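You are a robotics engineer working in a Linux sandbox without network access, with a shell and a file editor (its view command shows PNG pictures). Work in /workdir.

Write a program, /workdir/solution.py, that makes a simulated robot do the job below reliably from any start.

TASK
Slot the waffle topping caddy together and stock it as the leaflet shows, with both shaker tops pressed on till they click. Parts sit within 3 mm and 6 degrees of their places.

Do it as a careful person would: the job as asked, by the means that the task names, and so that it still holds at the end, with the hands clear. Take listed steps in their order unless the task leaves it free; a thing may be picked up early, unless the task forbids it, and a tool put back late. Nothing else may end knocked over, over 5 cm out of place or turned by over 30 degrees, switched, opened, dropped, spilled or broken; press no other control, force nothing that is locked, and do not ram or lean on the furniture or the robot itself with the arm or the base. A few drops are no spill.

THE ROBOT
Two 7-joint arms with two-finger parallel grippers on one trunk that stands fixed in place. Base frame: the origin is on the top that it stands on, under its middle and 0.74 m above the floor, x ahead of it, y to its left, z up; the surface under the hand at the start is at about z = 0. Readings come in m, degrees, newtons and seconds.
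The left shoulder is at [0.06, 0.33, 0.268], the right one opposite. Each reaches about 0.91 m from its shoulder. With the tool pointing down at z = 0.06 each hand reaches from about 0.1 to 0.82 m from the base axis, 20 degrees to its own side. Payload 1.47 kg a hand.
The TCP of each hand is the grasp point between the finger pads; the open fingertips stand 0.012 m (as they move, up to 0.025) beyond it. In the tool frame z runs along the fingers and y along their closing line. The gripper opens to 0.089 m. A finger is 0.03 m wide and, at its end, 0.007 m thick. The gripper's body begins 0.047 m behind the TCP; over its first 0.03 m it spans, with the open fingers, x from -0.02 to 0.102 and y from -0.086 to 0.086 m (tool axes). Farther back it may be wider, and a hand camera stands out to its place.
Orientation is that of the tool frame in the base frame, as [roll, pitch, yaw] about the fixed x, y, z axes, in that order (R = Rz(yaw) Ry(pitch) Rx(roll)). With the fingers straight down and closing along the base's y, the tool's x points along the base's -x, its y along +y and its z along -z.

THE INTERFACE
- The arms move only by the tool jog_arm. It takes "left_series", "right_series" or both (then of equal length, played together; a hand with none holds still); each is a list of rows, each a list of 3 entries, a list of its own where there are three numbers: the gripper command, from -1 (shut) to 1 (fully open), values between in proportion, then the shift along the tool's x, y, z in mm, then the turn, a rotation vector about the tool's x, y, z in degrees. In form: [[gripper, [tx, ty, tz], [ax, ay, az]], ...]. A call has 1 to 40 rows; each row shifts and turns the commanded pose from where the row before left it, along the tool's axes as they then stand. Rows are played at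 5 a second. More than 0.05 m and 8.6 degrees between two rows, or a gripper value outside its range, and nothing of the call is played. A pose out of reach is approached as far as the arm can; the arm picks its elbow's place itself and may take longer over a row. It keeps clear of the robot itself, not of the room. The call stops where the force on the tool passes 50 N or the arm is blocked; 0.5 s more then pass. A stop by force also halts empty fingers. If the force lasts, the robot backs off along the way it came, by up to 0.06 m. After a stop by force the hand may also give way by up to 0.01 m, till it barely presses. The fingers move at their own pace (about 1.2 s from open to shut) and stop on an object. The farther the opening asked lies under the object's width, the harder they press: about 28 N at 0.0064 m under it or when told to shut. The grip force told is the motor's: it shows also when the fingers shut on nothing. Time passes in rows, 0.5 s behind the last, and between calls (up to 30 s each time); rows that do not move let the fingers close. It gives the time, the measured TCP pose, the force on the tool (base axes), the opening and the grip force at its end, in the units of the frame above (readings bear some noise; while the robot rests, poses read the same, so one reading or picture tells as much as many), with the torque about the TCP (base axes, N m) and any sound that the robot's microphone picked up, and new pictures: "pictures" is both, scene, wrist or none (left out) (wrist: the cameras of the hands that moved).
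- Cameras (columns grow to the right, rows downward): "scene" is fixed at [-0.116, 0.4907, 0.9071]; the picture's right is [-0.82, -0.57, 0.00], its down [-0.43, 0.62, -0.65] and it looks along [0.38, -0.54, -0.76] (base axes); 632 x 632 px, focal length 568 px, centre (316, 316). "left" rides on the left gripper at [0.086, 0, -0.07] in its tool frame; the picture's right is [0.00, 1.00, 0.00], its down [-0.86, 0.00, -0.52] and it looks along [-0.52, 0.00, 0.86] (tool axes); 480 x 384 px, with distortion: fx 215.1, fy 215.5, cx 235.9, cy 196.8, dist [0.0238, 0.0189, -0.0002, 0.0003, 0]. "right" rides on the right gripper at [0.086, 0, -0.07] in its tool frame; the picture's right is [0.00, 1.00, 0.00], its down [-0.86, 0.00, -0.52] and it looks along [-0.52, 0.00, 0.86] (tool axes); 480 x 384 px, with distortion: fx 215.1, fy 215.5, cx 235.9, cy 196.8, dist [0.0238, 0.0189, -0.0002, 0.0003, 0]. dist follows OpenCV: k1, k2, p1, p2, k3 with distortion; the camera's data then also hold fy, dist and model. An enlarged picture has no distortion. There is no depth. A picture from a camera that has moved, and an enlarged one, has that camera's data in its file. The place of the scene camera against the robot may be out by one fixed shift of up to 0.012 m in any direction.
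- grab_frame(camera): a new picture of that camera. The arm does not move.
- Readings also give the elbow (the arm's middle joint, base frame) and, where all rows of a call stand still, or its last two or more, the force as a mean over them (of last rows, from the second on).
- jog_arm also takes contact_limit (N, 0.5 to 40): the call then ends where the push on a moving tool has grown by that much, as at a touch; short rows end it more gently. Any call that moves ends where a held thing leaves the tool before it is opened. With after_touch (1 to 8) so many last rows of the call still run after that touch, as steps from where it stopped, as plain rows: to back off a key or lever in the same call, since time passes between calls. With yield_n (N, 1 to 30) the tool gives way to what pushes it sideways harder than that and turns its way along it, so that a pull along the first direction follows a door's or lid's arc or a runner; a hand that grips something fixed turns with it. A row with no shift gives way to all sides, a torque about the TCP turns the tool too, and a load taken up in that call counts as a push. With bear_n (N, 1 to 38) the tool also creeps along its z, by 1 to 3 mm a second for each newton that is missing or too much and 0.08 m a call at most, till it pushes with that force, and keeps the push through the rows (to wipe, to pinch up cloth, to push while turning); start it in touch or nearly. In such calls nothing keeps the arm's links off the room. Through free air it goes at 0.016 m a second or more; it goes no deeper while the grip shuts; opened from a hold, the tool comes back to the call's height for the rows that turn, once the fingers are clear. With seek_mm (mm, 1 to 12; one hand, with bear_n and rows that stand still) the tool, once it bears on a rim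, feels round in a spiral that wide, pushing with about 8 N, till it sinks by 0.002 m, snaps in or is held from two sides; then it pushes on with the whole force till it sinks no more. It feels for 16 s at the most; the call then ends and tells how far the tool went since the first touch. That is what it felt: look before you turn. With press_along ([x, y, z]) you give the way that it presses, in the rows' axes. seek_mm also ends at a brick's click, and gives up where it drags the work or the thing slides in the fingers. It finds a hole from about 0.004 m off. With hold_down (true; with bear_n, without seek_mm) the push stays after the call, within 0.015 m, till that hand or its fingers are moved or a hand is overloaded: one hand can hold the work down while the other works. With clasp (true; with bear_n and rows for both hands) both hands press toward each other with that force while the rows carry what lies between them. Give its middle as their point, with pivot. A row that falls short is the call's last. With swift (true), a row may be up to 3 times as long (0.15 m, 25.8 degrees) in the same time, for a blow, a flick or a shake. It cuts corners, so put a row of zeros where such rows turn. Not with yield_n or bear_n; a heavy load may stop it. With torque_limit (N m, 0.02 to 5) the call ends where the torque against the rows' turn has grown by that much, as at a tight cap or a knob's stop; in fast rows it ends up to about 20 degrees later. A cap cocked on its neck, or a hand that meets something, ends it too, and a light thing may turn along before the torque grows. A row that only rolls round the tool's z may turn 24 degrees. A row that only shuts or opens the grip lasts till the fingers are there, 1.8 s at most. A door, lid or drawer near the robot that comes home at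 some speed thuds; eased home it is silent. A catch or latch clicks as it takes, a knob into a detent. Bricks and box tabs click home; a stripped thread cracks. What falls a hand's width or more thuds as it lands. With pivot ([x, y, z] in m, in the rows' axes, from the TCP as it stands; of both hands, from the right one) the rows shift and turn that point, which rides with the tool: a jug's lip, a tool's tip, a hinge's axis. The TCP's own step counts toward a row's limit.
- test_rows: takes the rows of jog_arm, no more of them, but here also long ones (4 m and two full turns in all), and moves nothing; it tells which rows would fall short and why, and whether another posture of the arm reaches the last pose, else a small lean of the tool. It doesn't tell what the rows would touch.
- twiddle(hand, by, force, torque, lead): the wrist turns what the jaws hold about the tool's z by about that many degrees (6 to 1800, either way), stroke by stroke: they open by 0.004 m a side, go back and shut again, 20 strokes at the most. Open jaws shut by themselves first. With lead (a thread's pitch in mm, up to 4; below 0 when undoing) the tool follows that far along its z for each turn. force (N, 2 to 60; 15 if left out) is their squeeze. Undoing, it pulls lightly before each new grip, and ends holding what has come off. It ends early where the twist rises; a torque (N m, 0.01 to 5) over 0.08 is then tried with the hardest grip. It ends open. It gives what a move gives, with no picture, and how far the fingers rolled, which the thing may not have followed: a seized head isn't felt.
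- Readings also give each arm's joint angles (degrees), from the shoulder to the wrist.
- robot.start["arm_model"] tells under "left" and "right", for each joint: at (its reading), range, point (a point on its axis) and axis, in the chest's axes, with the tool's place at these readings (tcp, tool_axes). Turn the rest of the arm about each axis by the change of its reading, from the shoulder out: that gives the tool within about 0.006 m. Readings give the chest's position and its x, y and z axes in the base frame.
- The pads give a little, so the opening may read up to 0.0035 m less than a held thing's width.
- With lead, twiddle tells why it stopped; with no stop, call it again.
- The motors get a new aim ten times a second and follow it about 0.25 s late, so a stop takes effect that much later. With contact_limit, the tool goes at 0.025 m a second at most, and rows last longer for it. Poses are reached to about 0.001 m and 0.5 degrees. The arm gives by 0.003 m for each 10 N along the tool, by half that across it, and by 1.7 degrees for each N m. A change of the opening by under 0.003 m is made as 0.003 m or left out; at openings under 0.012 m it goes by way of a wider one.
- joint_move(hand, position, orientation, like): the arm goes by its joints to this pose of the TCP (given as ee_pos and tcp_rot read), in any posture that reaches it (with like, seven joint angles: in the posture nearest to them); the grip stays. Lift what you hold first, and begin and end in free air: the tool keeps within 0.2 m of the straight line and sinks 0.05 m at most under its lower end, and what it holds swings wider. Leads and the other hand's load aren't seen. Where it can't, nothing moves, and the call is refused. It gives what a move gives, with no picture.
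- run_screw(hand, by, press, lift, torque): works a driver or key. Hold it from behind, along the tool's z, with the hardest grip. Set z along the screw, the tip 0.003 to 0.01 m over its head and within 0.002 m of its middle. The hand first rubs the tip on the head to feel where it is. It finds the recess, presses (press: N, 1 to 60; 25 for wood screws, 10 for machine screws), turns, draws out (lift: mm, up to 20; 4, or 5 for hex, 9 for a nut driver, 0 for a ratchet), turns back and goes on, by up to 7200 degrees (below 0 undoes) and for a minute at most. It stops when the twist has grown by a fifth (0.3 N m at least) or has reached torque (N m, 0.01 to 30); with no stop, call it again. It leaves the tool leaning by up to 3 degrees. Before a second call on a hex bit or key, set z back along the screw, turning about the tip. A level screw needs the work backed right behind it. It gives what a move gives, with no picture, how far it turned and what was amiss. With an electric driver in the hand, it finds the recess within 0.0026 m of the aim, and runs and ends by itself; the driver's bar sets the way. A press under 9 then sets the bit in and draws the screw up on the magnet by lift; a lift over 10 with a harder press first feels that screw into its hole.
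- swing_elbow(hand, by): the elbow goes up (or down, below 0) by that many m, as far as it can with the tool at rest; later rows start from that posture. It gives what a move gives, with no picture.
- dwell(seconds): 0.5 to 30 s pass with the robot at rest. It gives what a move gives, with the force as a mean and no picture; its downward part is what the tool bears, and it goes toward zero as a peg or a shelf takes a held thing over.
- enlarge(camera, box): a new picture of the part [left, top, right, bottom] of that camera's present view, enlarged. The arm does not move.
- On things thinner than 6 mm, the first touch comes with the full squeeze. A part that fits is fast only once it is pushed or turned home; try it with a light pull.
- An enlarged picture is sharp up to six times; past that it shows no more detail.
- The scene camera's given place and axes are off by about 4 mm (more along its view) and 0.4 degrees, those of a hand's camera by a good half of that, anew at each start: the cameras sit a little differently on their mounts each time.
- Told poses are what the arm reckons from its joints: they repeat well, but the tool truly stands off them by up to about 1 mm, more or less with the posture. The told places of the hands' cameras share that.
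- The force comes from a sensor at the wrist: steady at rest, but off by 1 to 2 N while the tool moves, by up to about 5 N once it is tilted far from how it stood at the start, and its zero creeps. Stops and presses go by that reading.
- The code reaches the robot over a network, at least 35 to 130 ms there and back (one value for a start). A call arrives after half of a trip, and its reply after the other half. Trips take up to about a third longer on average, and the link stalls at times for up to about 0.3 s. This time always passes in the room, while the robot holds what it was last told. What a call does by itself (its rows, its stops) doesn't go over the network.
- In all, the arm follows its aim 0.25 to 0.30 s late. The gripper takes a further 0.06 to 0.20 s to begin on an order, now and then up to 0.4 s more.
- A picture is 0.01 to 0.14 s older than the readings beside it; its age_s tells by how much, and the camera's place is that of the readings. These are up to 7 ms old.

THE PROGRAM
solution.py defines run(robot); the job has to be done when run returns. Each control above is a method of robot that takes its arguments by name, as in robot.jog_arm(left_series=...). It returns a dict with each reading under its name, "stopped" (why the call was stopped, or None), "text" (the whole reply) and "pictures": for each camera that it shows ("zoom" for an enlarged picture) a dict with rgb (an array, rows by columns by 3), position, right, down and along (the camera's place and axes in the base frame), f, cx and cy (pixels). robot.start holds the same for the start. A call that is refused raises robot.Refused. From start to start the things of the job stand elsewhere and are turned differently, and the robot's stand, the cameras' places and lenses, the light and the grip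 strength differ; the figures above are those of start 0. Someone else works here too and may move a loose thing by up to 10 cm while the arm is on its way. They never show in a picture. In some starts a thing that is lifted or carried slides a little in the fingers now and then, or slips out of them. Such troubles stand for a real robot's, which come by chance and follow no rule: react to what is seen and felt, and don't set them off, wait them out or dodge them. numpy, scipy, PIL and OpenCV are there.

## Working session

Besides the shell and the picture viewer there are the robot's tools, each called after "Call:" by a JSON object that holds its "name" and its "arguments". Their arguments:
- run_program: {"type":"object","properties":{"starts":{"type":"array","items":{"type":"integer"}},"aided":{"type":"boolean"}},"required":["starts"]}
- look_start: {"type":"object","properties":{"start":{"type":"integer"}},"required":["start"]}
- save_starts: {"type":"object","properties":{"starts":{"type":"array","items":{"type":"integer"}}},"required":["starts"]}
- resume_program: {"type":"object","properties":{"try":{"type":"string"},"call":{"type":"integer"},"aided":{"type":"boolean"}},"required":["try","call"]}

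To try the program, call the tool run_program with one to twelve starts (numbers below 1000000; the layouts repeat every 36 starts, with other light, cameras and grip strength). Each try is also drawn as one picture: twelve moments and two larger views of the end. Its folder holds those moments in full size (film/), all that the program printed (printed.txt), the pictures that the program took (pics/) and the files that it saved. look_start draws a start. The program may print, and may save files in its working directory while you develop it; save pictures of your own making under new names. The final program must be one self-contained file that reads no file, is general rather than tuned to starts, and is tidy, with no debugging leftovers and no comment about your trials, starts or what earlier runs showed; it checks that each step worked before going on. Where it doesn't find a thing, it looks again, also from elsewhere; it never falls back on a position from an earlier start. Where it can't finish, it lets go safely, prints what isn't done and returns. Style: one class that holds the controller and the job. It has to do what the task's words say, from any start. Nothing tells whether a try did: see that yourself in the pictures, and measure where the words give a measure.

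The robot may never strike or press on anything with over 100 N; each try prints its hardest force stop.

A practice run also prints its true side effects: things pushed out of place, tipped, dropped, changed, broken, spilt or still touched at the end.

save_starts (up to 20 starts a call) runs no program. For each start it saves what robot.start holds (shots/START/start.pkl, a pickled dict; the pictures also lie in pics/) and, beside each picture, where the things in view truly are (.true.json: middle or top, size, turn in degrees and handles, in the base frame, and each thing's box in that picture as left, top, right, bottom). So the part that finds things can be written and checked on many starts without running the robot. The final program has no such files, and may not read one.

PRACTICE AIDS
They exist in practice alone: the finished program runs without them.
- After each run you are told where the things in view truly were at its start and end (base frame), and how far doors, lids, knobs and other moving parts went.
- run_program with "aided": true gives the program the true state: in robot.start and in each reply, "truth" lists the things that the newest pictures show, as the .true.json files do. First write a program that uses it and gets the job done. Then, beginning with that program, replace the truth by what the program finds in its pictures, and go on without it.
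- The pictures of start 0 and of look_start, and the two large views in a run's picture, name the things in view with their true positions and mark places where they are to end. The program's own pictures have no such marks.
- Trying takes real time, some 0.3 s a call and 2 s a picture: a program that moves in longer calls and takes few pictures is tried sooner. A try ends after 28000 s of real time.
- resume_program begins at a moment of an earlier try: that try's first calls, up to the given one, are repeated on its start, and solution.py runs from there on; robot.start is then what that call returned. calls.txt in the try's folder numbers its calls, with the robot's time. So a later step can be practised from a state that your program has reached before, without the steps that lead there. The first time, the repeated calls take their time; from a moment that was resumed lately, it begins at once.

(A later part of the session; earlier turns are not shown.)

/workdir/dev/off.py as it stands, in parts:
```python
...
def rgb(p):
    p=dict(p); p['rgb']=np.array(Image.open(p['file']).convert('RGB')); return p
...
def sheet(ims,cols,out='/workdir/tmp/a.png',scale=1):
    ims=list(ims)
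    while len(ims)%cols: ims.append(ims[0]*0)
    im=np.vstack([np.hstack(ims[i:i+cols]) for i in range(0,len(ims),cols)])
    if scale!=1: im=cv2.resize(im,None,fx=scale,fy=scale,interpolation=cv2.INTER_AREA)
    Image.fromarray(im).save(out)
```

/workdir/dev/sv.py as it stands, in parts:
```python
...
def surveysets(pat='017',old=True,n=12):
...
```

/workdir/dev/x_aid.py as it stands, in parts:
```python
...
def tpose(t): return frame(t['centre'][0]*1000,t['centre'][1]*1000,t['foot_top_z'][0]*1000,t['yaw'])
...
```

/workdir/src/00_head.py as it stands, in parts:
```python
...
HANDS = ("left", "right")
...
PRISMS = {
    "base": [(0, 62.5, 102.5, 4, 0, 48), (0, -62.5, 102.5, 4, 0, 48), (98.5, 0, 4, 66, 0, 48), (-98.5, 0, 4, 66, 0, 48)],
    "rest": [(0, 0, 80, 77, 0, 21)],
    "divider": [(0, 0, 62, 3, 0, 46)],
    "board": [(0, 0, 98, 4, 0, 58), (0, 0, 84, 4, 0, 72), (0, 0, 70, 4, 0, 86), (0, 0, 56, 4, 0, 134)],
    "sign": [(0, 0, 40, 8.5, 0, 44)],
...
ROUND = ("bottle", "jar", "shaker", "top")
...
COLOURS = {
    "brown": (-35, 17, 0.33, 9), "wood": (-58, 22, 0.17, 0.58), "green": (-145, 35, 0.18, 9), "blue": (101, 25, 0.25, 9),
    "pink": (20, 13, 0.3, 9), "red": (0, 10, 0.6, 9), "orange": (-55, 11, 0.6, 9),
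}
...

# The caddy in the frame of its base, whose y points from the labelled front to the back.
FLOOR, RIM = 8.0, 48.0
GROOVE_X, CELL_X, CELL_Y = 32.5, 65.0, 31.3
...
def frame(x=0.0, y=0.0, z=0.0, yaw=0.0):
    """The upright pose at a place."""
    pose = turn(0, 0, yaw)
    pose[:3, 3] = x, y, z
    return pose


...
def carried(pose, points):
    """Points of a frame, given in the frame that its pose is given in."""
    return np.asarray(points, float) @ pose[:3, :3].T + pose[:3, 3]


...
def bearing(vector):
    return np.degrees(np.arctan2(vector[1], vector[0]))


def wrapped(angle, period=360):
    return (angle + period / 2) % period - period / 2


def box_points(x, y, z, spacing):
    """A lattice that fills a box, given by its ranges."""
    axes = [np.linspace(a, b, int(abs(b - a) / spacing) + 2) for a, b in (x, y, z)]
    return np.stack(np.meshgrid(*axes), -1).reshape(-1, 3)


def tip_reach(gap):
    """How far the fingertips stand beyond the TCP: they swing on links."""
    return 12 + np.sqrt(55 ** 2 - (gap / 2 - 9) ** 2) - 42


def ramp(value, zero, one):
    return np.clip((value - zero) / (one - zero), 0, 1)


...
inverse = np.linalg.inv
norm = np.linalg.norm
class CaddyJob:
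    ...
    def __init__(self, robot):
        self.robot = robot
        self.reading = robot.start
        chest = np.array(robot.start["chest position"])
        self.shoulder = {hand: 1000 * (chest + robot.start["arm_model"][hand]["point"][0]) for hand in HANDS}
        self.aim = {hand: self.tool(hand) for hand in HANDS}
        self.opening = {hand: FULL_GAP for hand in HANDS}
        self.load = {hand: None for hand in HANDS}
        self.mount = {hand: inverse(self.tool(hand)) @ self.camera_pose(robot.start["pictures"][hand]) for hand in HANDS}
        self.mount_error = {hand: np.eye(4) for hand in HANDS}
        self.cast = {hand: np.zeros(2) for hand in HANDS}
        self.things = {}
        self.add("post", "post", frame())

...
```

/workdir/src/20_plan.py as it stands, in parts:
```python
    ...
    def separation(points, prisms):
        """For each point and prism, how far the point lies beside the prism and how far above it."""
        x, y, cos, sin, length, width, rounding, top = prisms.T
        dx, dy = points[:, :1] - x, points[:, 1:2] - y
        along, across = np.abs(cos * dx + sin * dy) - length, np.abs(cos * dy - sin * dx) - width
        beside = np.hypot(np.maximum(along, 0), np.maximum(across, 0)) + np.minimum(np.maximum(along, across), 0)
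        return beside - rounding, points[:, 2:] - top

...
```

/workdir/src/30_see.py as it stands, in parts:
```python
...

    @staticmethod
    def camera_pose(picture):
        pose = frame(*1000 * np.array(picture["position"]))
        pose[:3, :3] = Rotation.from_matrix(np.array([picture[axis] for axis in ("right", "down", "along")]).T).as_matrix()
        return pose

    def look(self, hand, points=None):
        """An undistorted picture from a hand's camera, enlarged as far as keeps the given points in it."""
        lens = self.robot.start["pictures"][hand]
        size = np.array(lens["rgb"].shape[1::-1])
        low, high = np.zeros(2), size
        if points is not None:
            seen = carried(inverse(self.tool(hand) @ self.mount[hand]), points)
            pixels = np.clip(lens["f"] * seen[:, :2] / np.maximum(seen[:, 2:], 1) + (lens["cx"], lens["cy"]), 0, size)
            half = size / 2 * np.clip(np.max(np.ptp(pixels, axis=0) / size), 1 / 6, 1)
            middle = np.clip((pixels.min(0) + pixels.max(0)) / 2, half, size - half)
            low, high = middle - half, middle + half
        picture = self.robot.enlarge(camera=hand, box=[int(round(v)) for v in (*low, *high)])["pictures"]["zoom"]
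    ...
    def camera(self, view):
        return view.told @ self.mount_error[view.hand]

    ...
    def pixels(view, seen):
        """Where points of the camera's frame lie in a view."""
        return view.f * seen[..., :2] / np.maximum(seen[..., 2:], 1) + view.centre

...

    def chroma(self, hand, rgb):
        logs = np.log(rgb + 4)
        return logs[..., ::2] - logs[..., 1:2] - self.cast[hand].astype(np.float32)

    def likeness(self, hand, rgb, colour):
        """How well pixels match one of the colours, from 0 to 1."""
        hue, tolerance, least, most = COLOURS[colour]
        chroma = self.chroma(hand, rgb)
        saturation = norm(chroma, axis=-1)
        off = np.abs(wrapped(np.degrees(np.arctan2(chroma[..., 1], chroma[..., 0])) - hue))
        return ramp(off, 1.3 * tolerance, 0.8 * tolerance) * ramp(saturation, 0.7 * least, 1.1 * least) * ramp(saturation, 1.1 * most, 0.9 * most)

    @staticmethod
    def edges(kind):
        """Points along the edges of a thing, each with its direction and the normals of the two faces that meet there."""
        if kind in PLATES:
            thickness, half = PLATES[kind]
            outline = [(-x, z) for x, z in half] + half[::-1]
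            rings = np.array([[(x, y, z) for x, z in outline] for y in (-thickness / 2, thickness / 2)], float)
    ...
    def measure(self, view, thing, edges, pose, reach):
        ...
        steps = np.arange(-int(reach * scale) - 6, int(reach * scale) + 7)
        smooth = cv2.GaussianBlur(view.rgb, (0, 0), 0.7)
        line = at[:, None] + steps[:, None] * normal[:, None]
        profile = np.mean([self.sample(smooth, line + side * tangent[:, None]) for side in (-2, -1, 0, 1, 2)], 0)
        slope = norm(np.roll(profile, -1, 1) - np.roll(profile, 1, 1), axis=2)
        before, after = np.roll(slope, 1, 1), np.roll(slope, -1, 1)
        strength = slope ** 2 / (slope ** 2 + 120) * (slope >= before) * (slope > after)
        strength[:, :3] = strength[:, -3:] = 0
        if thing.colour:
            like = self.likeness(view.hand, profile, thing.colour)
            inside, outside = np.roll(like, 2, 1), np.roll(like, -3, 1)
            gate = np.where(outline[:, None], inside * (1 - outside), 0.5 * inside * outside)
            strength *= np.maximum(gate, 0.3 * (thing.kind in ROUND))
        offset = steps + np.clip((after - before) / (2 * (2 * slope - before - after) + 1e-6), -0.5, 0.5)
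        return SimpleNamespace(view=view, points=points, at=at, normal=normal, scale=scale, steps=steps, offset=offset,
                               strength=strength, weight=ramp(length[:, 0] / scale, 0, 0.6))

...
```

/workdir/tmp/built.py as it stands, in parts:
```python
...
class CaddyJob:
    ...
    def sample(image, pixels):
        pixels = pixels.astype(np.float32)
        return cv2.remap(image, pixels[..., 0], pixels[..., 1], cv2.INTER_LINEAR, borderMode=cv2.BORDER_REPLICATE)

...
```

View /workdir/tmp/a.png

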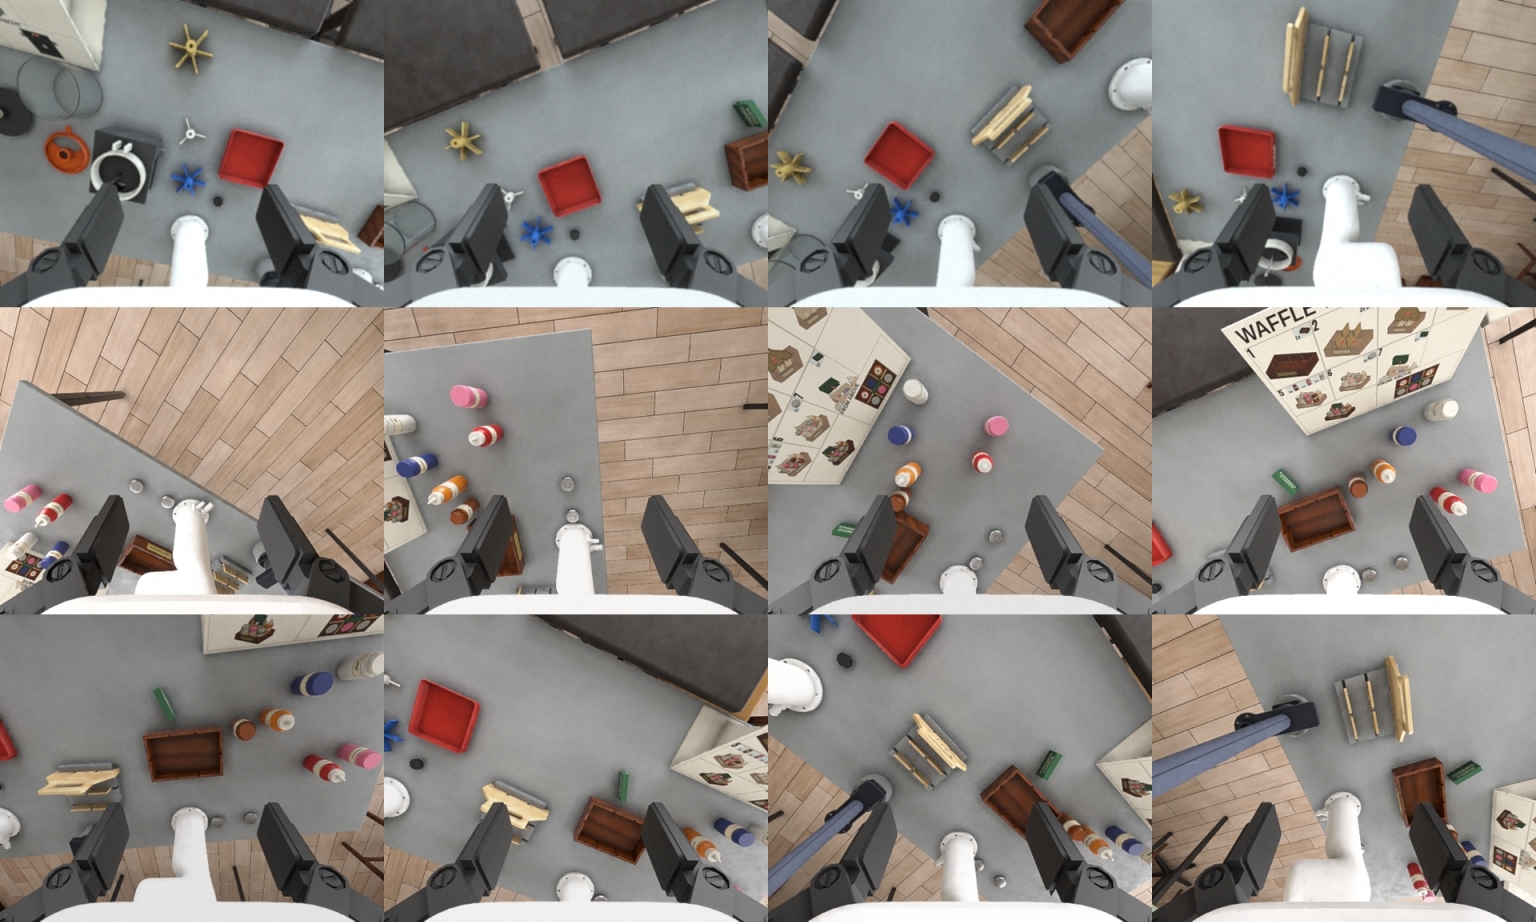

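```bash
cd /workdir; python - <<'EOF'
import re
p='src/20_plan.py'; s=open(p).read()
a=s.index('    @staticmethod\n    def hand_points'); b=s.index('    @staticmethod\n    def foot_points')
s=s[:a]+'''    @staticmethod
    def gripper_parts(gap):
        """Points that fill the fingers, their knuckles and the gripper's housing, in the tool frame."""
        tip, inner, elbow = tip_reach(gap), gap / 2, 53 + 0.39 * gap
        finger = np.vstack([box_points((-15, 15), (inner, inner + 7), (tip - 38, tip), 9),
                            box_points((-8.5, 8.5), (inner + 7, inner + 13), (tip - 38, tip - 9), 9)])
        knuckle = np.vstack([box_points((-7, 7), (50, elbow), (-52, -41), 9),
                             *(np.linspace((x, inner + 13, tip - 38), (x, elbow, -41), 7) for x in (-8, 8))])
        return [finger, knuckle, finger * (1, -1, 1), knuckle * (1, -1, 1), box_points((-20, 28), (-50, 50), (-77, -46), 16)]

    def hand_points(self, gap):
        """Points that fill the gripper, its camera and the wrist, in the tool frame."""
        rim = np.radians(np.arange(0, 360, 20))
        wrist = [np.c_[45 * np.cos(rim), 45 * np.sin(rim), np.full(len(rim), z)] for z in range(-80, -260, -25)]
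        return np.vstack([*self.gripper_parts(gap), box_points((28, 102), (-25, 25), (-95, -50), 16), *wrist])

'''+s[b:]
open(p,'w').write(s)
p='src/00_head.py'; s=open(p).read()
s=s.replace('self.cast = {hand: np.zeros(2) for hand in HANDS}','self.table_colour = {}')
open(p,'w').write(s)
p='src/30_see.py'; s=open(p).read()
a=s.index('    def chroma('); b=s.index('    @staticmethod\n    def edges')
s=s[:a]+'''    def likeness(self, hand, rgb, colour):
        """How well pixels match a colour, from 0 to 1; all colours are taken against that of the table."""
        logs = np.log(rgb + 4) - self.table_colour[hand]
        light, chroma = logs[..., 1], logs[..., ::2] - logs[..., 1:2]
        saturation = norm(chroma, axis=-1)
        if colour == "table":
            return ramp(saturation, 0.11, 0.06) * ramp(light, -0.8, -0.55) * ramp(light, 0.36, 0.24)
        if colour == "white":
            return ramp(saturation, 0.22, 0.14) * ramp(light, 0.05, 0.3)
        hue, tolerance, least, most = COLOURS[colour]
        off = np.abs(wrapped(np.degrees(np.arctan2(chroma[..., 1], chroma[..., 0])) - hue))
        return ramp(off, 1.3 * tolerance, 0.8 * tolerance) * ramp(saturation, 0.7 * least, 1.1 * least) * ramp(saturation, 1.1 * most, 0.9 * most)

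'''+s[b:]
s=s.replace("        if thing.colour:\n","        if thing.colour in COLOURS:\n")
open(p,'w').write(s)
EOF
cat > src/40_find.py <<'EOF'

    # ----------------------------------------------------------------- finding

    def trust(self, view):
        """How much each pixel of a view tells: nothing where the gripper is, and most straight down."""
        rows, columns = np.indices(view.rgb.shape[:2])
        rays = np.dstack([columns - view.centre[0], rows - view.centre[1], 0 * rows + view.f])
        trust = (np.minimum(rays @ view.told[2, :3] / norm(rays, axis=2), 0) ** 2).astype(np.float32)
        for part in self.gripper_parts(view.gap):
            outline = self.pixels(view, carried(inverse(view.told) @ view.tool, part))
            cv2.fillConvexPoly(trust, cv2.convexHull(outline.astype(np.int32)), 0)
        return cv2.erode(trust, np.ones((9, 9)))

    def flatten(self, view, image, height, area):
        """An image of a view as it falls on a level plane, mapped over an area given by its corners."""
        plane = inverse(self.camera(view)) @ frame(*area[0], height)
        lens = np.array([[view.f, 0, view.centre[0]], [0, view.f, view.centre[1]], [0, 0, 1]])
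        size = [int(side / MAP_STEP) + 1 for side in np.subtract(area[1], area[0])]
        return cv2.warpPerspective(image.astype(np.float32), lens @ plane[:3, [0, 1, 3]] * (MAP_STEP, MAP_STEP, 1), size,
                                   flags=cv2.INTER_LINEAR | cv2.WARP_INVERSE_MAP)

    def learn_table_colour(self, hand, views):
        """Takes the commonest colour in front of the robot for that of the table."""
        samples = []
        for view in views:
            flat = self.flatten(view, np.dstack([np.log(view.rgb + 4), self.trust(view)]), 0, ((60, -420), (440, 420)))
            samples.append(flat[cv2.erode(flat[..., 3], np.ones((3, 3))) > 0.3, :3])
        samples = np.vstack(samples)
        middle = np.median(samples, 0)
        for width in (0.15, 0.08, 0.05):
            off = samples - middle
            middle = np.median(samples[(np.ptp(off, axis=1) < width) & (np.abs(off[:, 1]) < 0.5)], 0)
        self.table_colour[hand] = middle.astype(np.float32)

    def colour_maps(self, views, colour, heights, area):
        """For each height, a map of the share of the views that show a colour there."""
        images = [np.dstack([self.likeness(v.hand, v.rgb, colour), np.ones(v.rgb.shape[:2])]) * self.trust(v)[..., None] for v in views]
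        sums = [sum(self.flatten(view, image, height, area) for view, image in zip(views, images)) for height in heights]
        return [total[..., 0] / (total[..., 1] + 0.15) for total in sums]

    def circle_map(self, views, radius, height, area):
        """A map of how clearly the views show a level circle round each point."""
        total = 0
        for view in views:
            flat = self.flatten(view, np.dstack([np.log(cv2.GaussianBlur(view.rgb, (0, 0), 0.8).mean(2) + 4), self.trust(view)]), height, area)
            dy, dx = np.gradient(flat[..., 0])
            trust = cv2.erode(flat[..., 1], np.ones((3, 3)))
            weight = trust / (dx ** 2 + dy ** 2 + 0.02 ** 2)
            total += np.dstack([(dx ** 2 - dy ** 2) * weight, 2 * dx * dy * weight, trust])
        y, x = np.mgrid[-9:10, -9:10] * MAP_STEP
        ring, angle = ramp(np.abs(np.hypot(x, y) - radius), 6, 2), 2 * np.arctan2(y, x)
        return sum(cv2.filter2D(total[..., i] / (total[..., 2] + 0.15), -1, ring * wave(angle) / ring.sum())
                   for i, wave in enumerate((np.cos, np.sin)))

    def candidates(self, views, pattern, colour, area, count=5):
        """The likeliest poses for a pattern of level layers in one colour that has bare table round it."""
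        heights = [layer[-1] for layer in PATTERNS[pattern]]
        table = self.colour_maps(views, "table", [0], area)[0]
        maps = self.colour_maps(views, colour, heights, area) if colour else None
        layers = np.array([(x, y, 1, 0, *rest) for x, y, *rest in PATTERNS[pattern]], float)
        extent = int(np.max(np.hypot(layers[:, 4], np.abs(layers[:, 1]) + layers[:, 5]) + layers[:, 6] + 35) / MAP_STEP)
        y, x = np.mgrid[-extent:extent + 1, -extent:extent + 1] * MAP_STEP
        period = 1 if pattern in ROUND else 360 if layers[:, 1].sum() else 180
        best, best_yaw = np.zeros_like(table), np.zeros_like(table)
        for yaw in np.arange(0, period, 4):
            beside, _ = self.separation(carried(frame(yaw=-yaw), np.c_[x.ravel(), y.ravel(), 0 * x.ravel()]), layers)
            beside = beside.T.reshape(-1, *x.shape)
            around = (beside.min(0) > 8) * (beside.min(0) < 32) * 1.0
            if colour:
                score = np.mean([cv2.filter2D(layer, -1, mask / mask.sum()) for layer, mask in zip(maps, ramp(beside, 2, -2))], 0)
            else:
                score = self.circle_map(views, *layers[0, -2:], area)
            score *= ramp(cv2.filter2D(table, -1, around / around.sum()), 0.1, 0.4)
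            best_yaw[score > best] = yaw
            best = np.maximum(best, score)
        found = []
        for _ in range(count):
            row, column = np.unravel_index(best.argmax(), best.shape)
            found.append((best[row, column], frame(*area[0] + np.array([column, row]) * MAP_STEP, 0, best_yaw[row, column])))
            cv2.circle(best, (int(column), int(row)), extent * 2 // 3, 0, -1)
        return found
EOF
python - <<'EOF'
p='/workdir/src/00_head.py'; s=open(p).read()
s=s.replace('''
# The caddy in the frame''','''# Level layers by which things are found from afar, given as their prisms are.
PATTERNS = {
    "base": PRISMS["base"] + [(0, 0, 95, 59, 0, 8)],
    "plates": [(0, 55, 96, 4, 0, 48), (0, 55, 56, 4, 0, 92), (0, 55, 52, 4, 0, 133), (0, 0, 62, 3, 0, 46), (0, -55, 62, 3, 0, 46)],
    "sign": [(0, 0, 40, 8.5, 0, 4), (0, 0, 40, 8.5, 0, 42)],
    "bottle": [(0, 0, 0, 0, 24, 5), (0, 0, 0, 0, 24, 85)],
    "jar": [(0, 0, 0, 0, 24, 5), (0, 0, 0, 0, 22, 85)],
    "shaker": [(0, 0, 0, 0, 24, 5), (0, 0, 0, 0, 19, 84)],
    "top": [(0, 0, 0, 0, 22, 12)],
    "leaflet": [(0, -85 + 0.62 * z, 205, 5, 0, z) for z in (12, 130, 250)],
}
MAP_STEP = 4.0
WORK_AREA = ((-150, -1000), (820, 720))

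# The caddy in the frame''')
open(p,'w').write(s)
EOF
cat > dev/t3.py <<'EOF'
exec(open('/workdir/dev/off.py').read()); exec(open('/workdir/dev/sv.py').read())
import time
W=[('caddy base','base','brown'),('divider rest','plates','wood'),('toppings sign','sign','green'),('blueberry jar','jar','blue'),('sprinkles jar','jar','pink'),('strawberry sauce bottle','bottle','red'),('caramel sauce bottle','bottle','orange'),('cinnamon shaker','shaker','brown'),('sugar shaker','shaker','white'),('shaker top','top',None),('leaflet','leaflet','white')]
W=[w for w in W if len(sys.argv)<2 or any(a in w[0] for a in sys.argv[1:])]
for tag,j,V,T in surveysets():
    for h in HANDS: j.learn_table_colour(h,[v for v in V if v.hand==h])
    out=[]; t0=time.time()
    for n,k,c in W:
        F=j.candidates(V,k,c,WORK_AREA,8); P=[tpose(t) for t in T if t['name']==n]
        ok=[min(norm(p[:2,3]-q[:2,3]) for q in P) for s,p in F]
        lim=40 if k=='leaflet' else 15
        tr=[f'{s:.2f}/{e:.0f}'+(f'/{wrapped(bearing(p[:,0])-bearing(P[0][:,0]),180):.0f}' if k not in ROUND else '') for (s,p),e in zip(F,ok) if e<lim]
        fa=[(s,p) for (s,p),e in zip(F,ok) if e>=lim][0]; near=min(T,key=lambda t:norm(np.array(t['centre'][:2])*1000-fa[1][:2,3]))
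        out.append(f"{n[:4]} {','.join(tr)} ({fa[0]:.2f} {near['name'][:4]})")
    print(tag[-2:],' '.join(out),round(time.time()-t0))
EOF
python dev/t3.py
```

```text
37 cadd 0.87/4/0 (0.52 cinn) divi 0.94/4/-1 (0.88 cros) topp 0.83/2/1 (0.36 topp) blue 0.74/2 (0.26 port) spri 0.80/5 (0.25 spri) stra  (0.82 scra) cara 0.40/5 (0.20 cere) cinn 0.76/5 (0.92 cadd) suga  (0.95 shak) shak 0.43/5,0.41/6 (0.76 port) leaf  (0.60 suga) 9
39 cadd 0.81/3/0 (0.46 cadd) divi 0.90/6/-0 (0.82 topp) topp 0.84/4/-2 (0.40 topp) blue 0.73/2 (0.32 blue) spri 0.79/4 (0.29 spri) stra 0.41/3 (0.85 scra) cara 0.34/5 (0.14 topp) cinn 0.70/4 (0.89 cadd) suga  (0.96 cinn) shak 0.53/9,0.45/6 (0.57 thum) leaf  (0.57 leaf) 9
42 cadd 0.85/4/1 (0.53 cinn) divi 0.95/0/2 (0.89 cros) topp 0.86/2/0 (0.42 topp) blue 0.68/4 (0.25 blue) spri 0.83/2 (0.30 spri) stra  (0.84 scra) cara 0.43/2 (0.22 port) cinn 0.74/2 (0.89 cadd) suga  (0.96 shak) shak 0.50/4,0.49/2 (0.83 port) leaf  (0.63 suga) 8
43 cadd 0.84/3/0 (0.49 cadd) divi 0.95/5/1 (0.81 cros) topp 0.79/4/2 (0.38 topp) blue 0.78/2 (0.22 blue) spri 0.78/5 (0.31 spri) stra  (0.78 scra) cara 0.42/4 (0.15 cara) cinn 0.77/4 (0.86 cadd) suga  (0.96 shak) shak 0.38/10,0.38/8 (0.81 thum) leaf  (0.73 leaf) 9
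46 cadd 0.82/1/0 (0.45 cadd) divi 0.91/3/-0 (0.84 topp) topp 0.91/2/-1 (0.44 topp) blue 0.79/2 (0.23 blue) spri 0.79/1 (0.31 spri) stra 0.42/1 (0.78 scra) cara 0.42/1 (0.17 cara) cinn 0.75/1 (0.81 cadd) suga  (0.96 shak) shak 0.68/2,0.61/1 (0.71 thum) leaf  (0.70 cinn) 9
51 cadd 0.82/3/-2 (0.45 cinn) divi 0.77/5/-2 (0.62 topp) topp 0.81/5/0 (0.39 topp) blue 0.83/2 (0.30 blue) spri 0.85/2 (0.29 spri) stra 0.53/2 (0.72 scra) cara 0.41/4 (0.21 cadd) cinn 0.75/1 (0.83 spri) suga  (0.92 stra) shak 0.49/11,0.48/6 (0.41 cinn) leaf  (0.58 leaf) 9
58 cadd 0.86/2/-1 (0.47 cadd) divi 0.91/3/-1 (0.75 topp) topp 0.93/3/-1 (0.43 topp) blue 0.80/4 (0.29 blue) spri 0.82/1 (0.28 spri) stra 0.55/1 (0.72 scra) cara 0.41/2 (0.16 cadd) cinn 0.82/1 (0.81 cadd) suga  (0.96 stra) shak 0.54/4,0.50/7 (0.69 thum) leaf  (0.63 leaf) 9
70 cadd 0.85/3/-2 (0.50 cere) divi 0.88/5/3 (0.88 thum) topp 0.88/1/-1 (0.41 topp) blue 0.75/4 (0.25 thum) spri 0.81/2 (0.31 spri) stra  (0.82 scra) cara 0.49/1 (0.33 cere) cinn 0.78/2 (0.84 cadd) suga  (0.96 shak) shak 0.57/5,0.55/2 (0.84 thum) leaf  (0.71 spri) 9
53 cadd 0.83/3/-1 (0.47 cara) divi 0.92/2/0 (0.82 shak) topp 0.88/5/0 (0.40 topp) blue 0.78/3 (0.25 blue) spri 0.80/2 (0.30 spri) stra 0.47/2 (0.58 scra) cara 0.46/3 (0.16 cara) cinn 0.70/0 (0.91 cadd) suga  (0.92 cros) shak 0.50/7,0.38/3 (0.80 thum) leaf  (0.56 cros) 9
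38 cadd 0.88/1/-2 (0.45 cadd) divi 0.87/1/1 (0.80 suga) topp 0.87/2/2 (0.42 topp) blue 0.72/3 (0.26 blue) spri 0.88/2 (0.29 spri) stra 0.42/1 (0.73 scra) cara 0.51/4 (0.21 cadd) cinn 0.77/2 (0.93 cadd) suga  (0.95 cara) shak 0.47/10,0.46/7 (0.43 blue) leaf  (0.57 cara) 9
40 cadd 0.82/1/-1 (0.46 cadd) divi 0.91/2/-2 (0.77 topp) topp 0.91/3/0 (0.42 topp) blue 0.72/2 (0.25 blue) spri 0.76/4 (0.32 spri) stra  (0.77 scra) cara 0.30/3 (0.14 cadd) cinn 0.65/2 (0.82 cadd) suga  (0.96 shak) shak 0.49/3,0.41/3 (0.76 thum) leaf  (0.59 shak) 9
47 cadd 0.88/1/1 (0.48 cinn) divi 0.93/5/1 (0.84 topp) topp 0.91/0/0 (0.48 topp) blue 0.71/2 (0.21 blue) spri 0.77/2 (0.30 spri) stra 0.47/1 (0.75 scra) cara 0.43/1 (0.16 cadd) cinn 0.83/1 (0.74 suga) suga  (0.96 blue) shak 0.67/3,0.47/4 (0.77 thum) leaf  (0.65 stra) 10
57 cadd 0.86/5/-2 (0.47 cadd) divi 0.94/8/2 (0.74 topp) topp 0.89/3/0 (0.45 topp) blue 0.67/3 (0.24 blue) spri 0.84/4 (0.25 spri) stra 0.53/4 (0.71 scra) cara 0.49/1 (0.20 cara) cinn 0.80/4 (0.84 cadd) suga  (0.94 blue) shak 0.53/5,0.52/5 (0.78 thum) leaf  (0.61 leaf) 9
65 cadd 0.85/3/-1 (0.47 cadd) divi 0.93/2/-2 (0.73 cros) topp 0.88/4/-2 (0.41 topp) blue 0.69/4 (0.25 blue) spri 0.81/3 (0.29 spri) stra 0.58/2 (0.62 scra) cara 0.40/2 (0.16 cadd) cinn 0.77/2 (0.88 cadd) suga  (0.96 stra) shak 0.44/9,0.39/12 (0.76 thum) leaf  (0.61 leaf) 10
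```

```bash
cd /workdir; python - <<'EOF'
p='/workdir/src/40_find.py'; s=open(p).read()
old=s[s.index("            if colour:\n                score"):s.index("            best_yaw[score")]
new='''            masks = [mask / mask.sum() for mask in ramp(beside, 2, -2)]
            around /= around.sum()
            score = np.mean([cv2.filter2D(layer, -1, mask - around * outside) for layer, mask in zip(maps, masks)], 0)
            if pattern == "top":
                score = ramp(score, 0.2, 0.6) * self.circle_map(views, *layers[0, -2:], area)
            score *= ramp(cv2.filter2D(table, -1, around), 0.1, 0.45)
'''
s=s.replace(old,new).replace("maps = self.colour_maps(views, colour, heights, area) if colour else None","maps = self.colour_maps(views, colour, heights, area)\n        outside = colour != \"table\"")
open(p,'w').write(s)
EOF
sed -i "s/'top',None/'top','table'/" dev/t3.py; python dev/t3.py
python - <<'EOF'
exec(open('/workdir/dev/off.py').read()); exec(open('/workdir/dev/sv.py').read())
ims=[]
for tag,j,V,T in surveysets(old=False):
    if tag[-2:] not in('39','70'): continue
    t=[t for t in T if t['name']=='leaflet'][0]; P=tpose(t); print(t)
    for h in HANDS: j.learn_table_colour(h,[v for v in V if v.hand==h])
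    for v in ([V[1],V[7],V[9],V[10]] if tag[-2:]=='39' else [V[0],V[6],V[7],V[9]]):
        im=v.rgb.astype(np.uint8).copy()
        for x,y,l,w,r,z in PATTERNS['leaflet']:
            a=j.pixels(v,carried(inverse(v.told)@P,[(-l,y,z),(l,y,z)])).astype(int); cv2.line(im,tuple(a[0].tolist()),tuple(a[1].tolist()),(255,0,0),1)
        ims.append(im)
        if tag[-2:]=='39': ims.append(np.dstack([j.likeness(v.hand,v.rgb,c)*255 for c in('wood','table','white')]).astype(np.uint8))
sheet(ims,4,scale=.8)
EOF
```

```text
37 cadd 0.73/4/0 (0.29 cinn) divi 0.76/4/-1 (0.43 hand) topp 0.73/2/1 (0.22 topp) blue 0.66/2 (0.14 port) spri 0.73/5 (0.08 spri) stra 0.45/2 (0.35 scra) cara 0.37/5 (0.15 cere) cinn 0.60/5 (0.35 cadd) suga 0.38/6 (0.42 leaf) shak 0.43/5,0.41/6 (0.44 port) leaf  (0.22 suga) 10
39 cadd 0.74/3/0 (0.26 cadd) divi 0.67/6/-0 (0.38 hand) topp 0.74/4/2 (0.26 topp) blue 0.63/2 (0.15 blue) spri 0.70/4 (0.13 spri) stra 0.36/3 (0.37 scra) cara 0.32/5 (0.06 topp) cinn 0.62/4 (0.43 cadd) suga 0.66/5 (0.41 suga) shak 0.53/9,0.45/6 (0.33 cros) leaf  (0.19 cinn) 10
42 cadd 0.72/4/1 (0.33 cinn) divi 0.77/0/2 (0.44 hand) topp 0.79/2/0 (0.32 topp) blue 0.59/0 (0.13 port) spri 0.73/2 (0.12 spri) stra 0.42/2 (0.36 scra) cara 0.38/2 (0.11 port) cinn 0.61/2 (0.35 cinn) suga 0.41/3 (0.48 spri) shak 0.50/4,0.49/2 (0.43 port) leaf  (0.24 suga) 10
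43 cadd 0.76/3/0 (0.27 cadd) divi 0.80/1/1 (0.46 hand) topp 0.66/4/2 (0.23 topp) blue 0.70/2 (0.13 port) spri 0.67/5 (0.13 spri) stra 0.38/1 (0.31 scra) cara 0.37/4 (0.07 cara) cinn 0.69/4 (0.35 stra) suga 0.58/5 (0.39 suga) shak 0.38/10,0.38/8 (0.42 thum) leaf  (0.17 thum) 10
46 cadd 0.76/1/0 (0.27 cadd) divi 0.73/3/-0 (0.42 hand) topp 0.86/2/-1 (0.33 topp) blue 0.71/2 (0.10 port) spri 0.67/1 (0.09 spri) stra 0.37/1 (0.36 scra) cara 0.37/1 (0.09 cadd) cinn 0.64/1 (0.30 cadd) suga 0.43/0 (0.39 shak) shak 0.68/2,0.61/1 (0.41 cros) leaf  (0.25 hand) 10
51 cadd 0.76/3/-2 (0.27 spri) divi 0.66/5/-2 (0.43 hand) topp 0.66/5/0 (0.24 topp) blue 0.78/2 (0.14 blue) spri 0.77/2 (0.09 spri) stra 0.44/2 (0.28 scra) cara 0.36/4 (0.10 cadd) cinn 0.66/1 (0.34 spri) suga 0.60/2 (0.46 cara) shak 0.49/11,0.48/6 (0.38 cros) leaf  (0.19 cros) 9
58 cadd 0.79/2/-1 (0.28 cadd) divi 0.69/3/-1 (0.37 hand) topp 0.78/3/-1 (0.25 topp) blue 0.71/4 (0.10 blue) spri 0.71/1 (0.09 spri) stra 0.47/1 (0.30 scra) cara 0.36/2 (0.08 cadd) cinn 0.70/1 (0.34 cadd) suga 0.54/5 (0.42 blue) shak 0.54/4,0.50/7 (0.41 cros) leaf  (0.18 cros) 10
70 cadd 0.72/3/-2 (0.40 cere) divi 0.71/5/3 (0.42 hand) topp 0.71/1/-1 (0.21 topp) blue 0.69/4 (0.12 thum) spri 0.72/2 (0.11 spri) stra 0.45/1 (0.36 scra) cara 0.43/1 (0.18 cere) cinn 0.72/2 (0.34 cadd) suga 0.57/3 (0.44 stra) shak 0.57/5,0.55/2 (0.48 thum) leaf  (0.40 spri) 10
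53 cadd 0.74/1/-1 (0.28 cara) divi 0.75/2/0 (0.44 hand) topp 0.79/5/4 (0.27 topp) blue 0.71/3 (0.14 port) spri 0.72/2 (0.13 spri) stra 0.42/2 (0.26 scra) cara 0.36/3 (0.06 cadd) cinn 0.60/0 (0.40 cadd) suga 0.40/1 (0.42 stra) shak 0.50/7,0.38/3 (0.38 thum) leaf  (0.25 cros) 10
38 cadd 0.79/3/-2 (0.28 cadd) divi 0.72/1/1 (0.41 hand) topp 0.81/2/2 (0.31 topp) blue 0.64/3 (0.14 blue) spri 0.79/2 (0.09 spri) stra 0.38/1 (0.33 scra) cara 0.45/4 (0.12 cadd) cinn 0.69/2 (0.38 shak) suga 0.63/6 (0.47 shak) shak 0.47/10,0.46/7 (0.40 cros) leaf  (0.18 cara) 10
40 cadd 0.77/1/-1 (0.28 cadd) divi 0.76/2/-2 (0.45 hand) topp 0.77/3/0 (0.25 topp) blue 0.64/2 (0.09 port) spri 0.65/2 (0.07 spri) stra 0.33/3 (0.34 scra) cara 0.28/3 (0.09 cadd) cinn 0.57/2 (0.38 cara) suga 0.60/1 (0.39 blue) shak 0.49/3,0.41/3 (0.47 cros) leaf  (0.17 topp) 10
47 cadd 0.81/1/1 (0.28 suga) divi 0.70/5/1 (0.39 hand) topp 0.83/0/0 (0.37 topp) blue 0.63/2 (0.05 port) spri 0.65/2 (0.09 spri) stra 0.42/1 (0.34 scra) cara 0.40/1 (0.08 cadd) cinn 0.76/1 (0.28 cinn) suga 0.64/3 (0.42 cara) shak 0.67/3,0.47/4 (0.33 thum) leaf  (0.17 cros) 10
57 cadd 0.79/5/-2 (0.28 cadd) divi 0.81/8/2 (0.49 hand) topp 0.82/3/0 (0.34 topp) blue 0.61/3 (0.13 blue) spri 0.77/4 (0.05 suga) stra 0.47/4 (0.30 scra) cara 0.40/1 (0.09 cara) cinn 0.69/4 (0.38 cadd) suga 0.49/2 (0.42 stra) shak 0.53/5,0.52/5 (0.52 suga) leaf  (0.17 thum) 10
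65 cadd 0.79/3/-1 (0.29 cadd) divi 0.70/2/-2 (0.40 hand) topp 0.77/4/-2 (0.27 topp) blue 0.61/2 (0.09 port) spri 0.72/1 (0.11 spri) stra 0.52/2 (0.29 scra) cara 0.35/2 (0.09 cinn) cinn 0.67/2 (0.38 cadd) suga 0.61/1 (0.40 suga) shak 0.44/9,0.39/12 (0.40 thum) leaf  (0.18 cros) 10Traceback (most recent call last):
  File "<stdin>", line 1, in <module>
  File "<string>", line 2, in <module>
ModuleNotFoundError: No module named 'lay'
```

View /workdir/tmp/a.png

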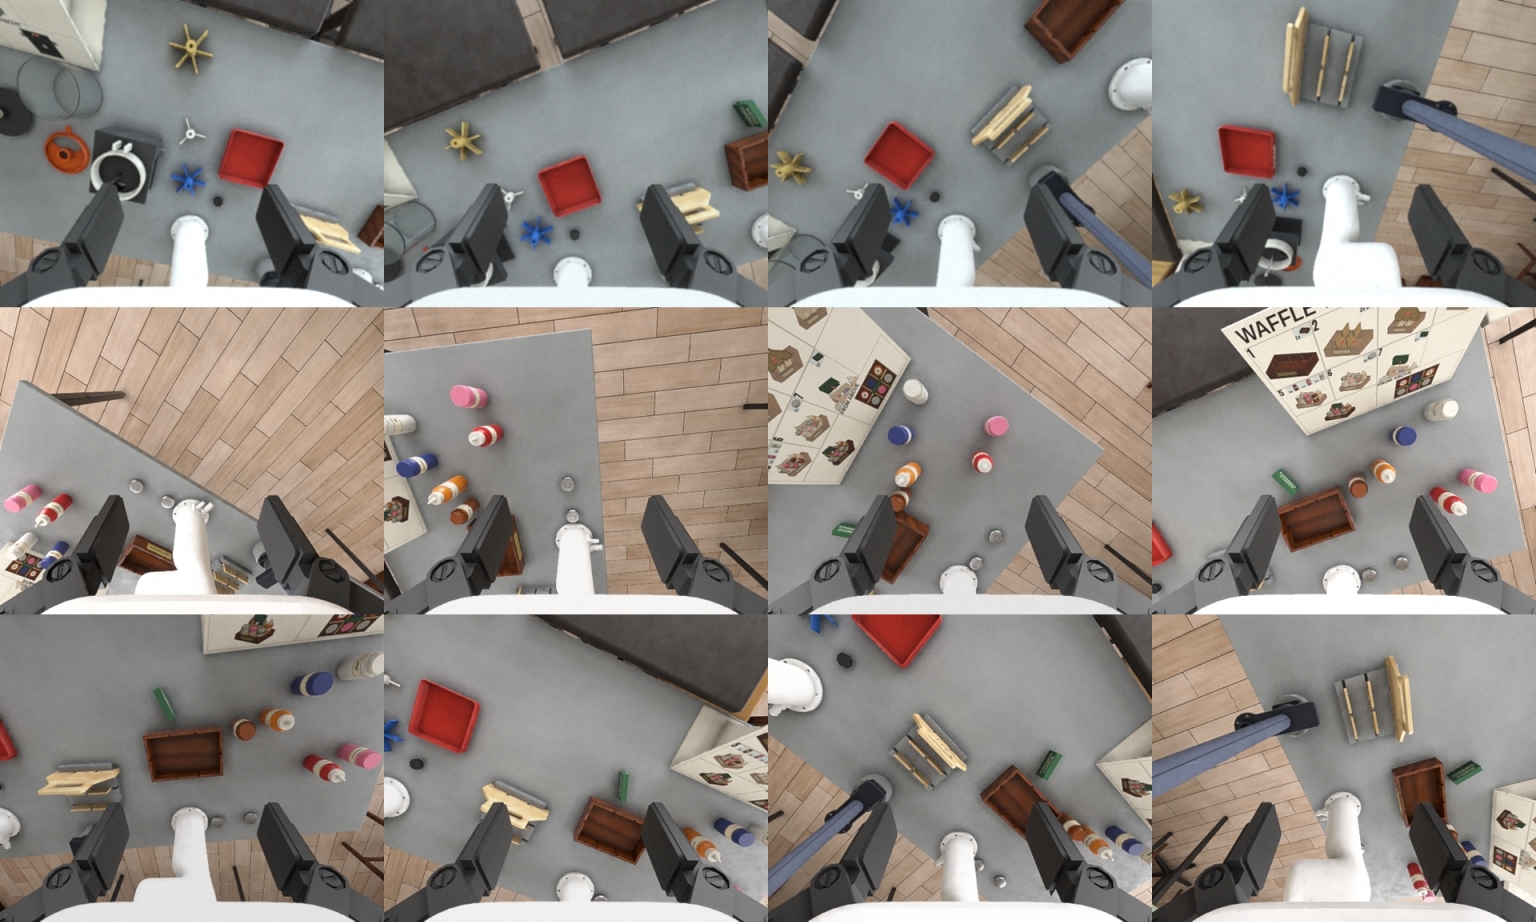

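```bash
cd /workdir; sed -i '2i import sys; sys.path.insert(0,"/workdir/dev")' dev/off.py
python - <<'EOF'
exec(open('/workdir/dev/off.py').read()); exec(open('/workdir/dev/sv.py').read())
ims=[]
for tag,j,V,T in surveysets(old=False):
    if tag[-2:] not in('39','70'): continue
    t=[t for t in T if t['name']=='leaflet'][0]; P=tpose(t); print(t)
    for h in HANDS: j.learn_table_colour(h,[v for v in V if v.hand==h])
    for v in ([V[1],V[7],V[9],V[10]] if tag[-2:]=='39' else [V[0],V[6],V[7],V[9]]):
        im=v.rgb.astype(np.uint8).copy()
        for x,y,l,w,r,z in PATTERNS['leaflet']:
            a=j.pixels(v,carried(inverse(v.told)@P,[(-l,y,z),(l,y,z)])).astype(int); cv2.line(im,tuple(a[0].tolist()),tuple(a[1].tolist()),(255,0,0),1)
        ims.append(im)
        if tag[-2:]=='39': ims.append(np.dstack([j.likeness(v.hand,v.rgb,c)*255 for c in('wood','table','white')]).astype(np.uint8))
sheet(ims,4,scale=.8)
EOF
```

```text
{'name': 'leaflet', 'centre': [0.599, -0.188, 0.133], 'size': [0.42, 0.193, 0.265], 'yaw': -92.0, 'tilt': 0, 'foot_top_z': [0.0, 0.265]}
{'name': 'leaflet', 'centre': [0.663, -0.668, 0.133], 'size': [0.42, 0.193, 0.265], 'yaw': -86.0, 'tilt': 0, 'foot_top_z': [0.0, 0.265]}
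```

View /workdir/tmp/a.png

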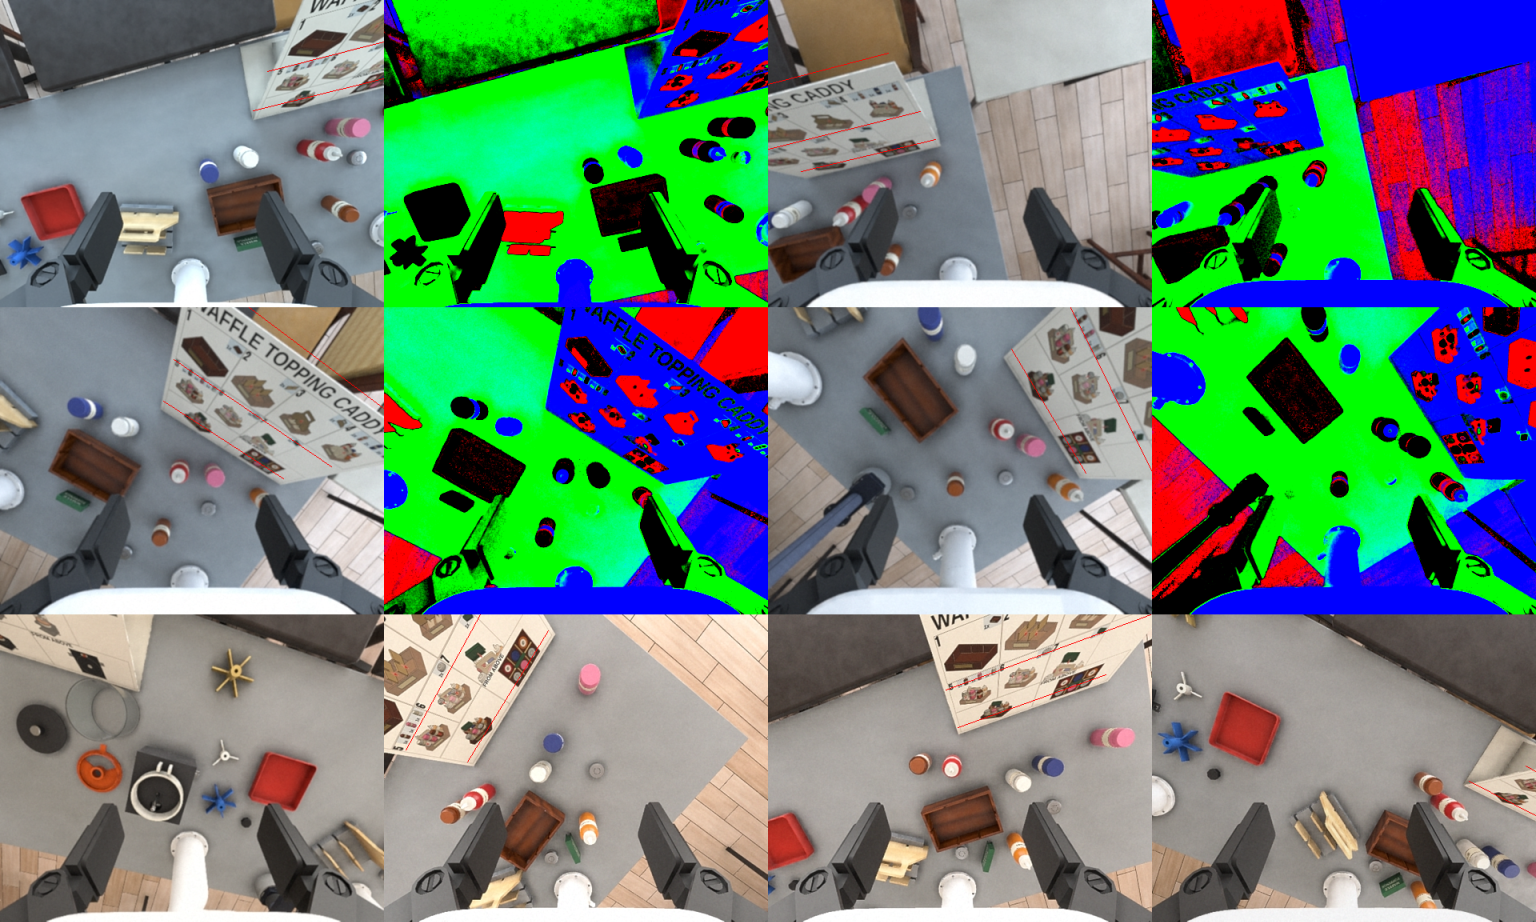

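```bash
cd /workdir; python - <<'EOF'
exec(open('/workdir/dev/off.py').read()); exec(open('/workdir/dev/sv.py').read())
for tag,j,V,T in surveysets(old=False):
    if tag[-2:]!='39': continue
    P=tpose([t for t in T if t['name']=='leaflet'][0])
    def hit(v,px,z):
        c=inverse(P)@v.told; d=c[:3,:3]@np.r_[(np.array(px)-v.centre)/v.f,1]; return c[:3,3]+d*(z-c[2,3])/d[2]
    print(hit(V[7],(157.5,79),265),hit(V[7],(215,182),0),hit(V[1],(318,148),0),hit(V[1],(300,58),0))
    break
EOF
python - <<'EOF'
p='/workdir/src/00_head.py'; s=open(p).read()
s=s.replace('''"leaflet": [(0, -85 + 0.62 * z, 205, 5, 0, z) for z in (12, 130, 250)],''','''"leaflet": [(0, 0, 210, 96.5, 0, 0)],''')
open(p,'w').write(s)
EOF
python dev/t3.py leaflet
```

```text
[212.01  50.33 265.  ] [211.08 -98.02   0.  ] [-199.91  -99.09    0.  ] [-207.34   93.28    0.  ]
37 leaf 0.24/16/4 (0.30 port) 1
39 leaf 0.31/5/0 (0.27 cros) 1
42 leaf 0.26/8/5 (0.30 port) 1
43 leaf 0.23/8/0 (0.29 thum) 1
46 leaf  (0.32 thum) 1
51 leaf 0.30/6/1 (0.31 scra) 1
58 leaf 0.27/3/3 (0.31 cros) 1
70 leaf 0.24/7/2 (0.29 cere) 1
53 leaf 0.35/3/-1 (0.29 thum) 1
38 leaf 0.32/8/-2 (0.26 cros) 1
40 leaf 0.32/2/-1 (0.26 thum) 1
47 leaf 0.26/7/1 (0.26 cros) 1
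57 leaf 0.30/8/-2 (0.29 thum) 1
65 leaf 0.31/3/-1 (0.28 cros) 1
```

```bash
cd /workdir; python - <<'EOF'
exec(open('/workdir/dev/off.py').read()); exec(open('/workdir/dev/sv.py').read())
for tag,j,V,T in surveysets():
    for h in HANDS: j.learn_table_colour(h,[v for v in V if v.hand==h])
    out=[]
    L=tpose([t for t in T if t['name']=='leaflet'][0]); S=tpose([t for t in T if t['name']=='sugar shaker'][0])
    for nm,pts in(('leaf',carried(L,[(x,-98+.555*z,z) for x in range(-200,201,20) for z in range(10,250,20)])),('sugtop',carried(S,box_points((-8,8),(-8,8),(86,86),4))),('sugfoot',carried(S,box_points((-8,8),(-8,8),(10,10),4))),('floor',box_points((-400,-250),(-300,300),(0,0),20))):
        A=[]
        for v in V:
            px=j.pixels(v,carried(inverse(v.told),pts))[None]; tr=j.sample(np.pad(j.trust(v)[1:-1,1:-1],1),px)[0]>.3
            if tr.sum()>8:
                l=np.log(j.sample(v.rgb,px)[0][tr]+4)-j.table_colour[v.hand]; A.append(np.c_[l[:,::2]-l[:,1:2],l[:,1]])
        if A:
            A=np.vstack(A); A=A[A[:,2]>np.percentile(A[:,2],30)]; out.append(f'{nm} {np.median(A,0)}')
    print(tag[-2:],*out)
EOF
```

```text
37 leaf [ 0.04 -0.07  0.34] sugtop [ 0.02 -0.03  0.55] sugfoot [ 0.04 -0.06  0.14] floor [ 0.15 -0.14  0.07]
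39 leaf [ 0.06 -0.08  0.35] sugtop [ 0.04 -0.06  0.59] sugfoot [ 0.03 -0.05  0.52] floor [ 0.15 -0.13  0.14]
42 leaf [ 0.06 -0.08  0.37] sugtop [ 0.04 -0.05  0.58] sugfoot [ 0.06 -0.07  0.2 ] floor [ 0.15 -0.14  0.13]
43 leaf [ 0.05 -0.07  0.45] sugtop [ 0.04 -0.05  0.59] sugfoot [ 0.05 -0.05  0.38] floor [ 0.15 -0.13  0.16]
46 leaf [ 0.04 -0.07  0.41] sugtop [ 0.01 -0.03  0.66] sugfoot [ 0.02 -0.04  0.58] floor [ 0.13 -0.13  0.19]
51 leaf [ 0.04 -0.07  0.36] sugtop [-0.   -0.01  0.43] sugfoot [ 0.02 -0.04  0.26] floor [ 0.13 -0.12  0.15]
58 leaf [ 0.05 -0.07  0.4 ] sugtop [ 0.03 -0.04  0.5 ] sugfoot [ 0.05 -0.06  0.17] floor [ 0.14 -0.13  0.18]
70 leaf [ 0.04 -0.06  0.37] sugtop [-0.01 -0.02  0.51] sugfoot [ 0.04 -0.05  0.21] floor [ 0.15 -0.13  0.07]
53 leaf [ 0.05 -0.06  0.42] sugtop [ 0.03 -0.04  0.53] sugfoot [ 0.03 -0.05  0.2 ] floor [ 0.14 -0.13  0.19]
38 leaf [ 0.05 -0.07  0.35] sugtop [ 0.03 -0.04  0.53] sugfoot [ 0.03 -0.04  0.39] floor [ 0.14 -0.13  0.17]
40 leaf [ 0.05 -0.08  0.38] sugtop [ 0.04 -0.05  0.57] sugfoot [ 0.04 -0.06  0.27] floor [ 0.14 -0.13  0.2 ]
47 leaf [ 0.04 -0.07  0.41] sugtop [ 0.02 -0.04  0.58] sugfoot [ 0.03 -0.05  0.36] floor [ 0.14 -0.13  0.12]
57 leaf [ 0.05 -0.07  0.38] sugtop [ 0.03 -0.05  0.6 ] sugfoot [ 0.04 -0.05  0.21] floor [ 0.15 -0.13  0.2 ]
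65 leaf [ 0.04 -0.06  0.39] sugtop [ 0.03 -0.04  0.57] sugfoot [ 0.03 -0.05  0.29] floor [ 0.14 -0.13  0.07]
```

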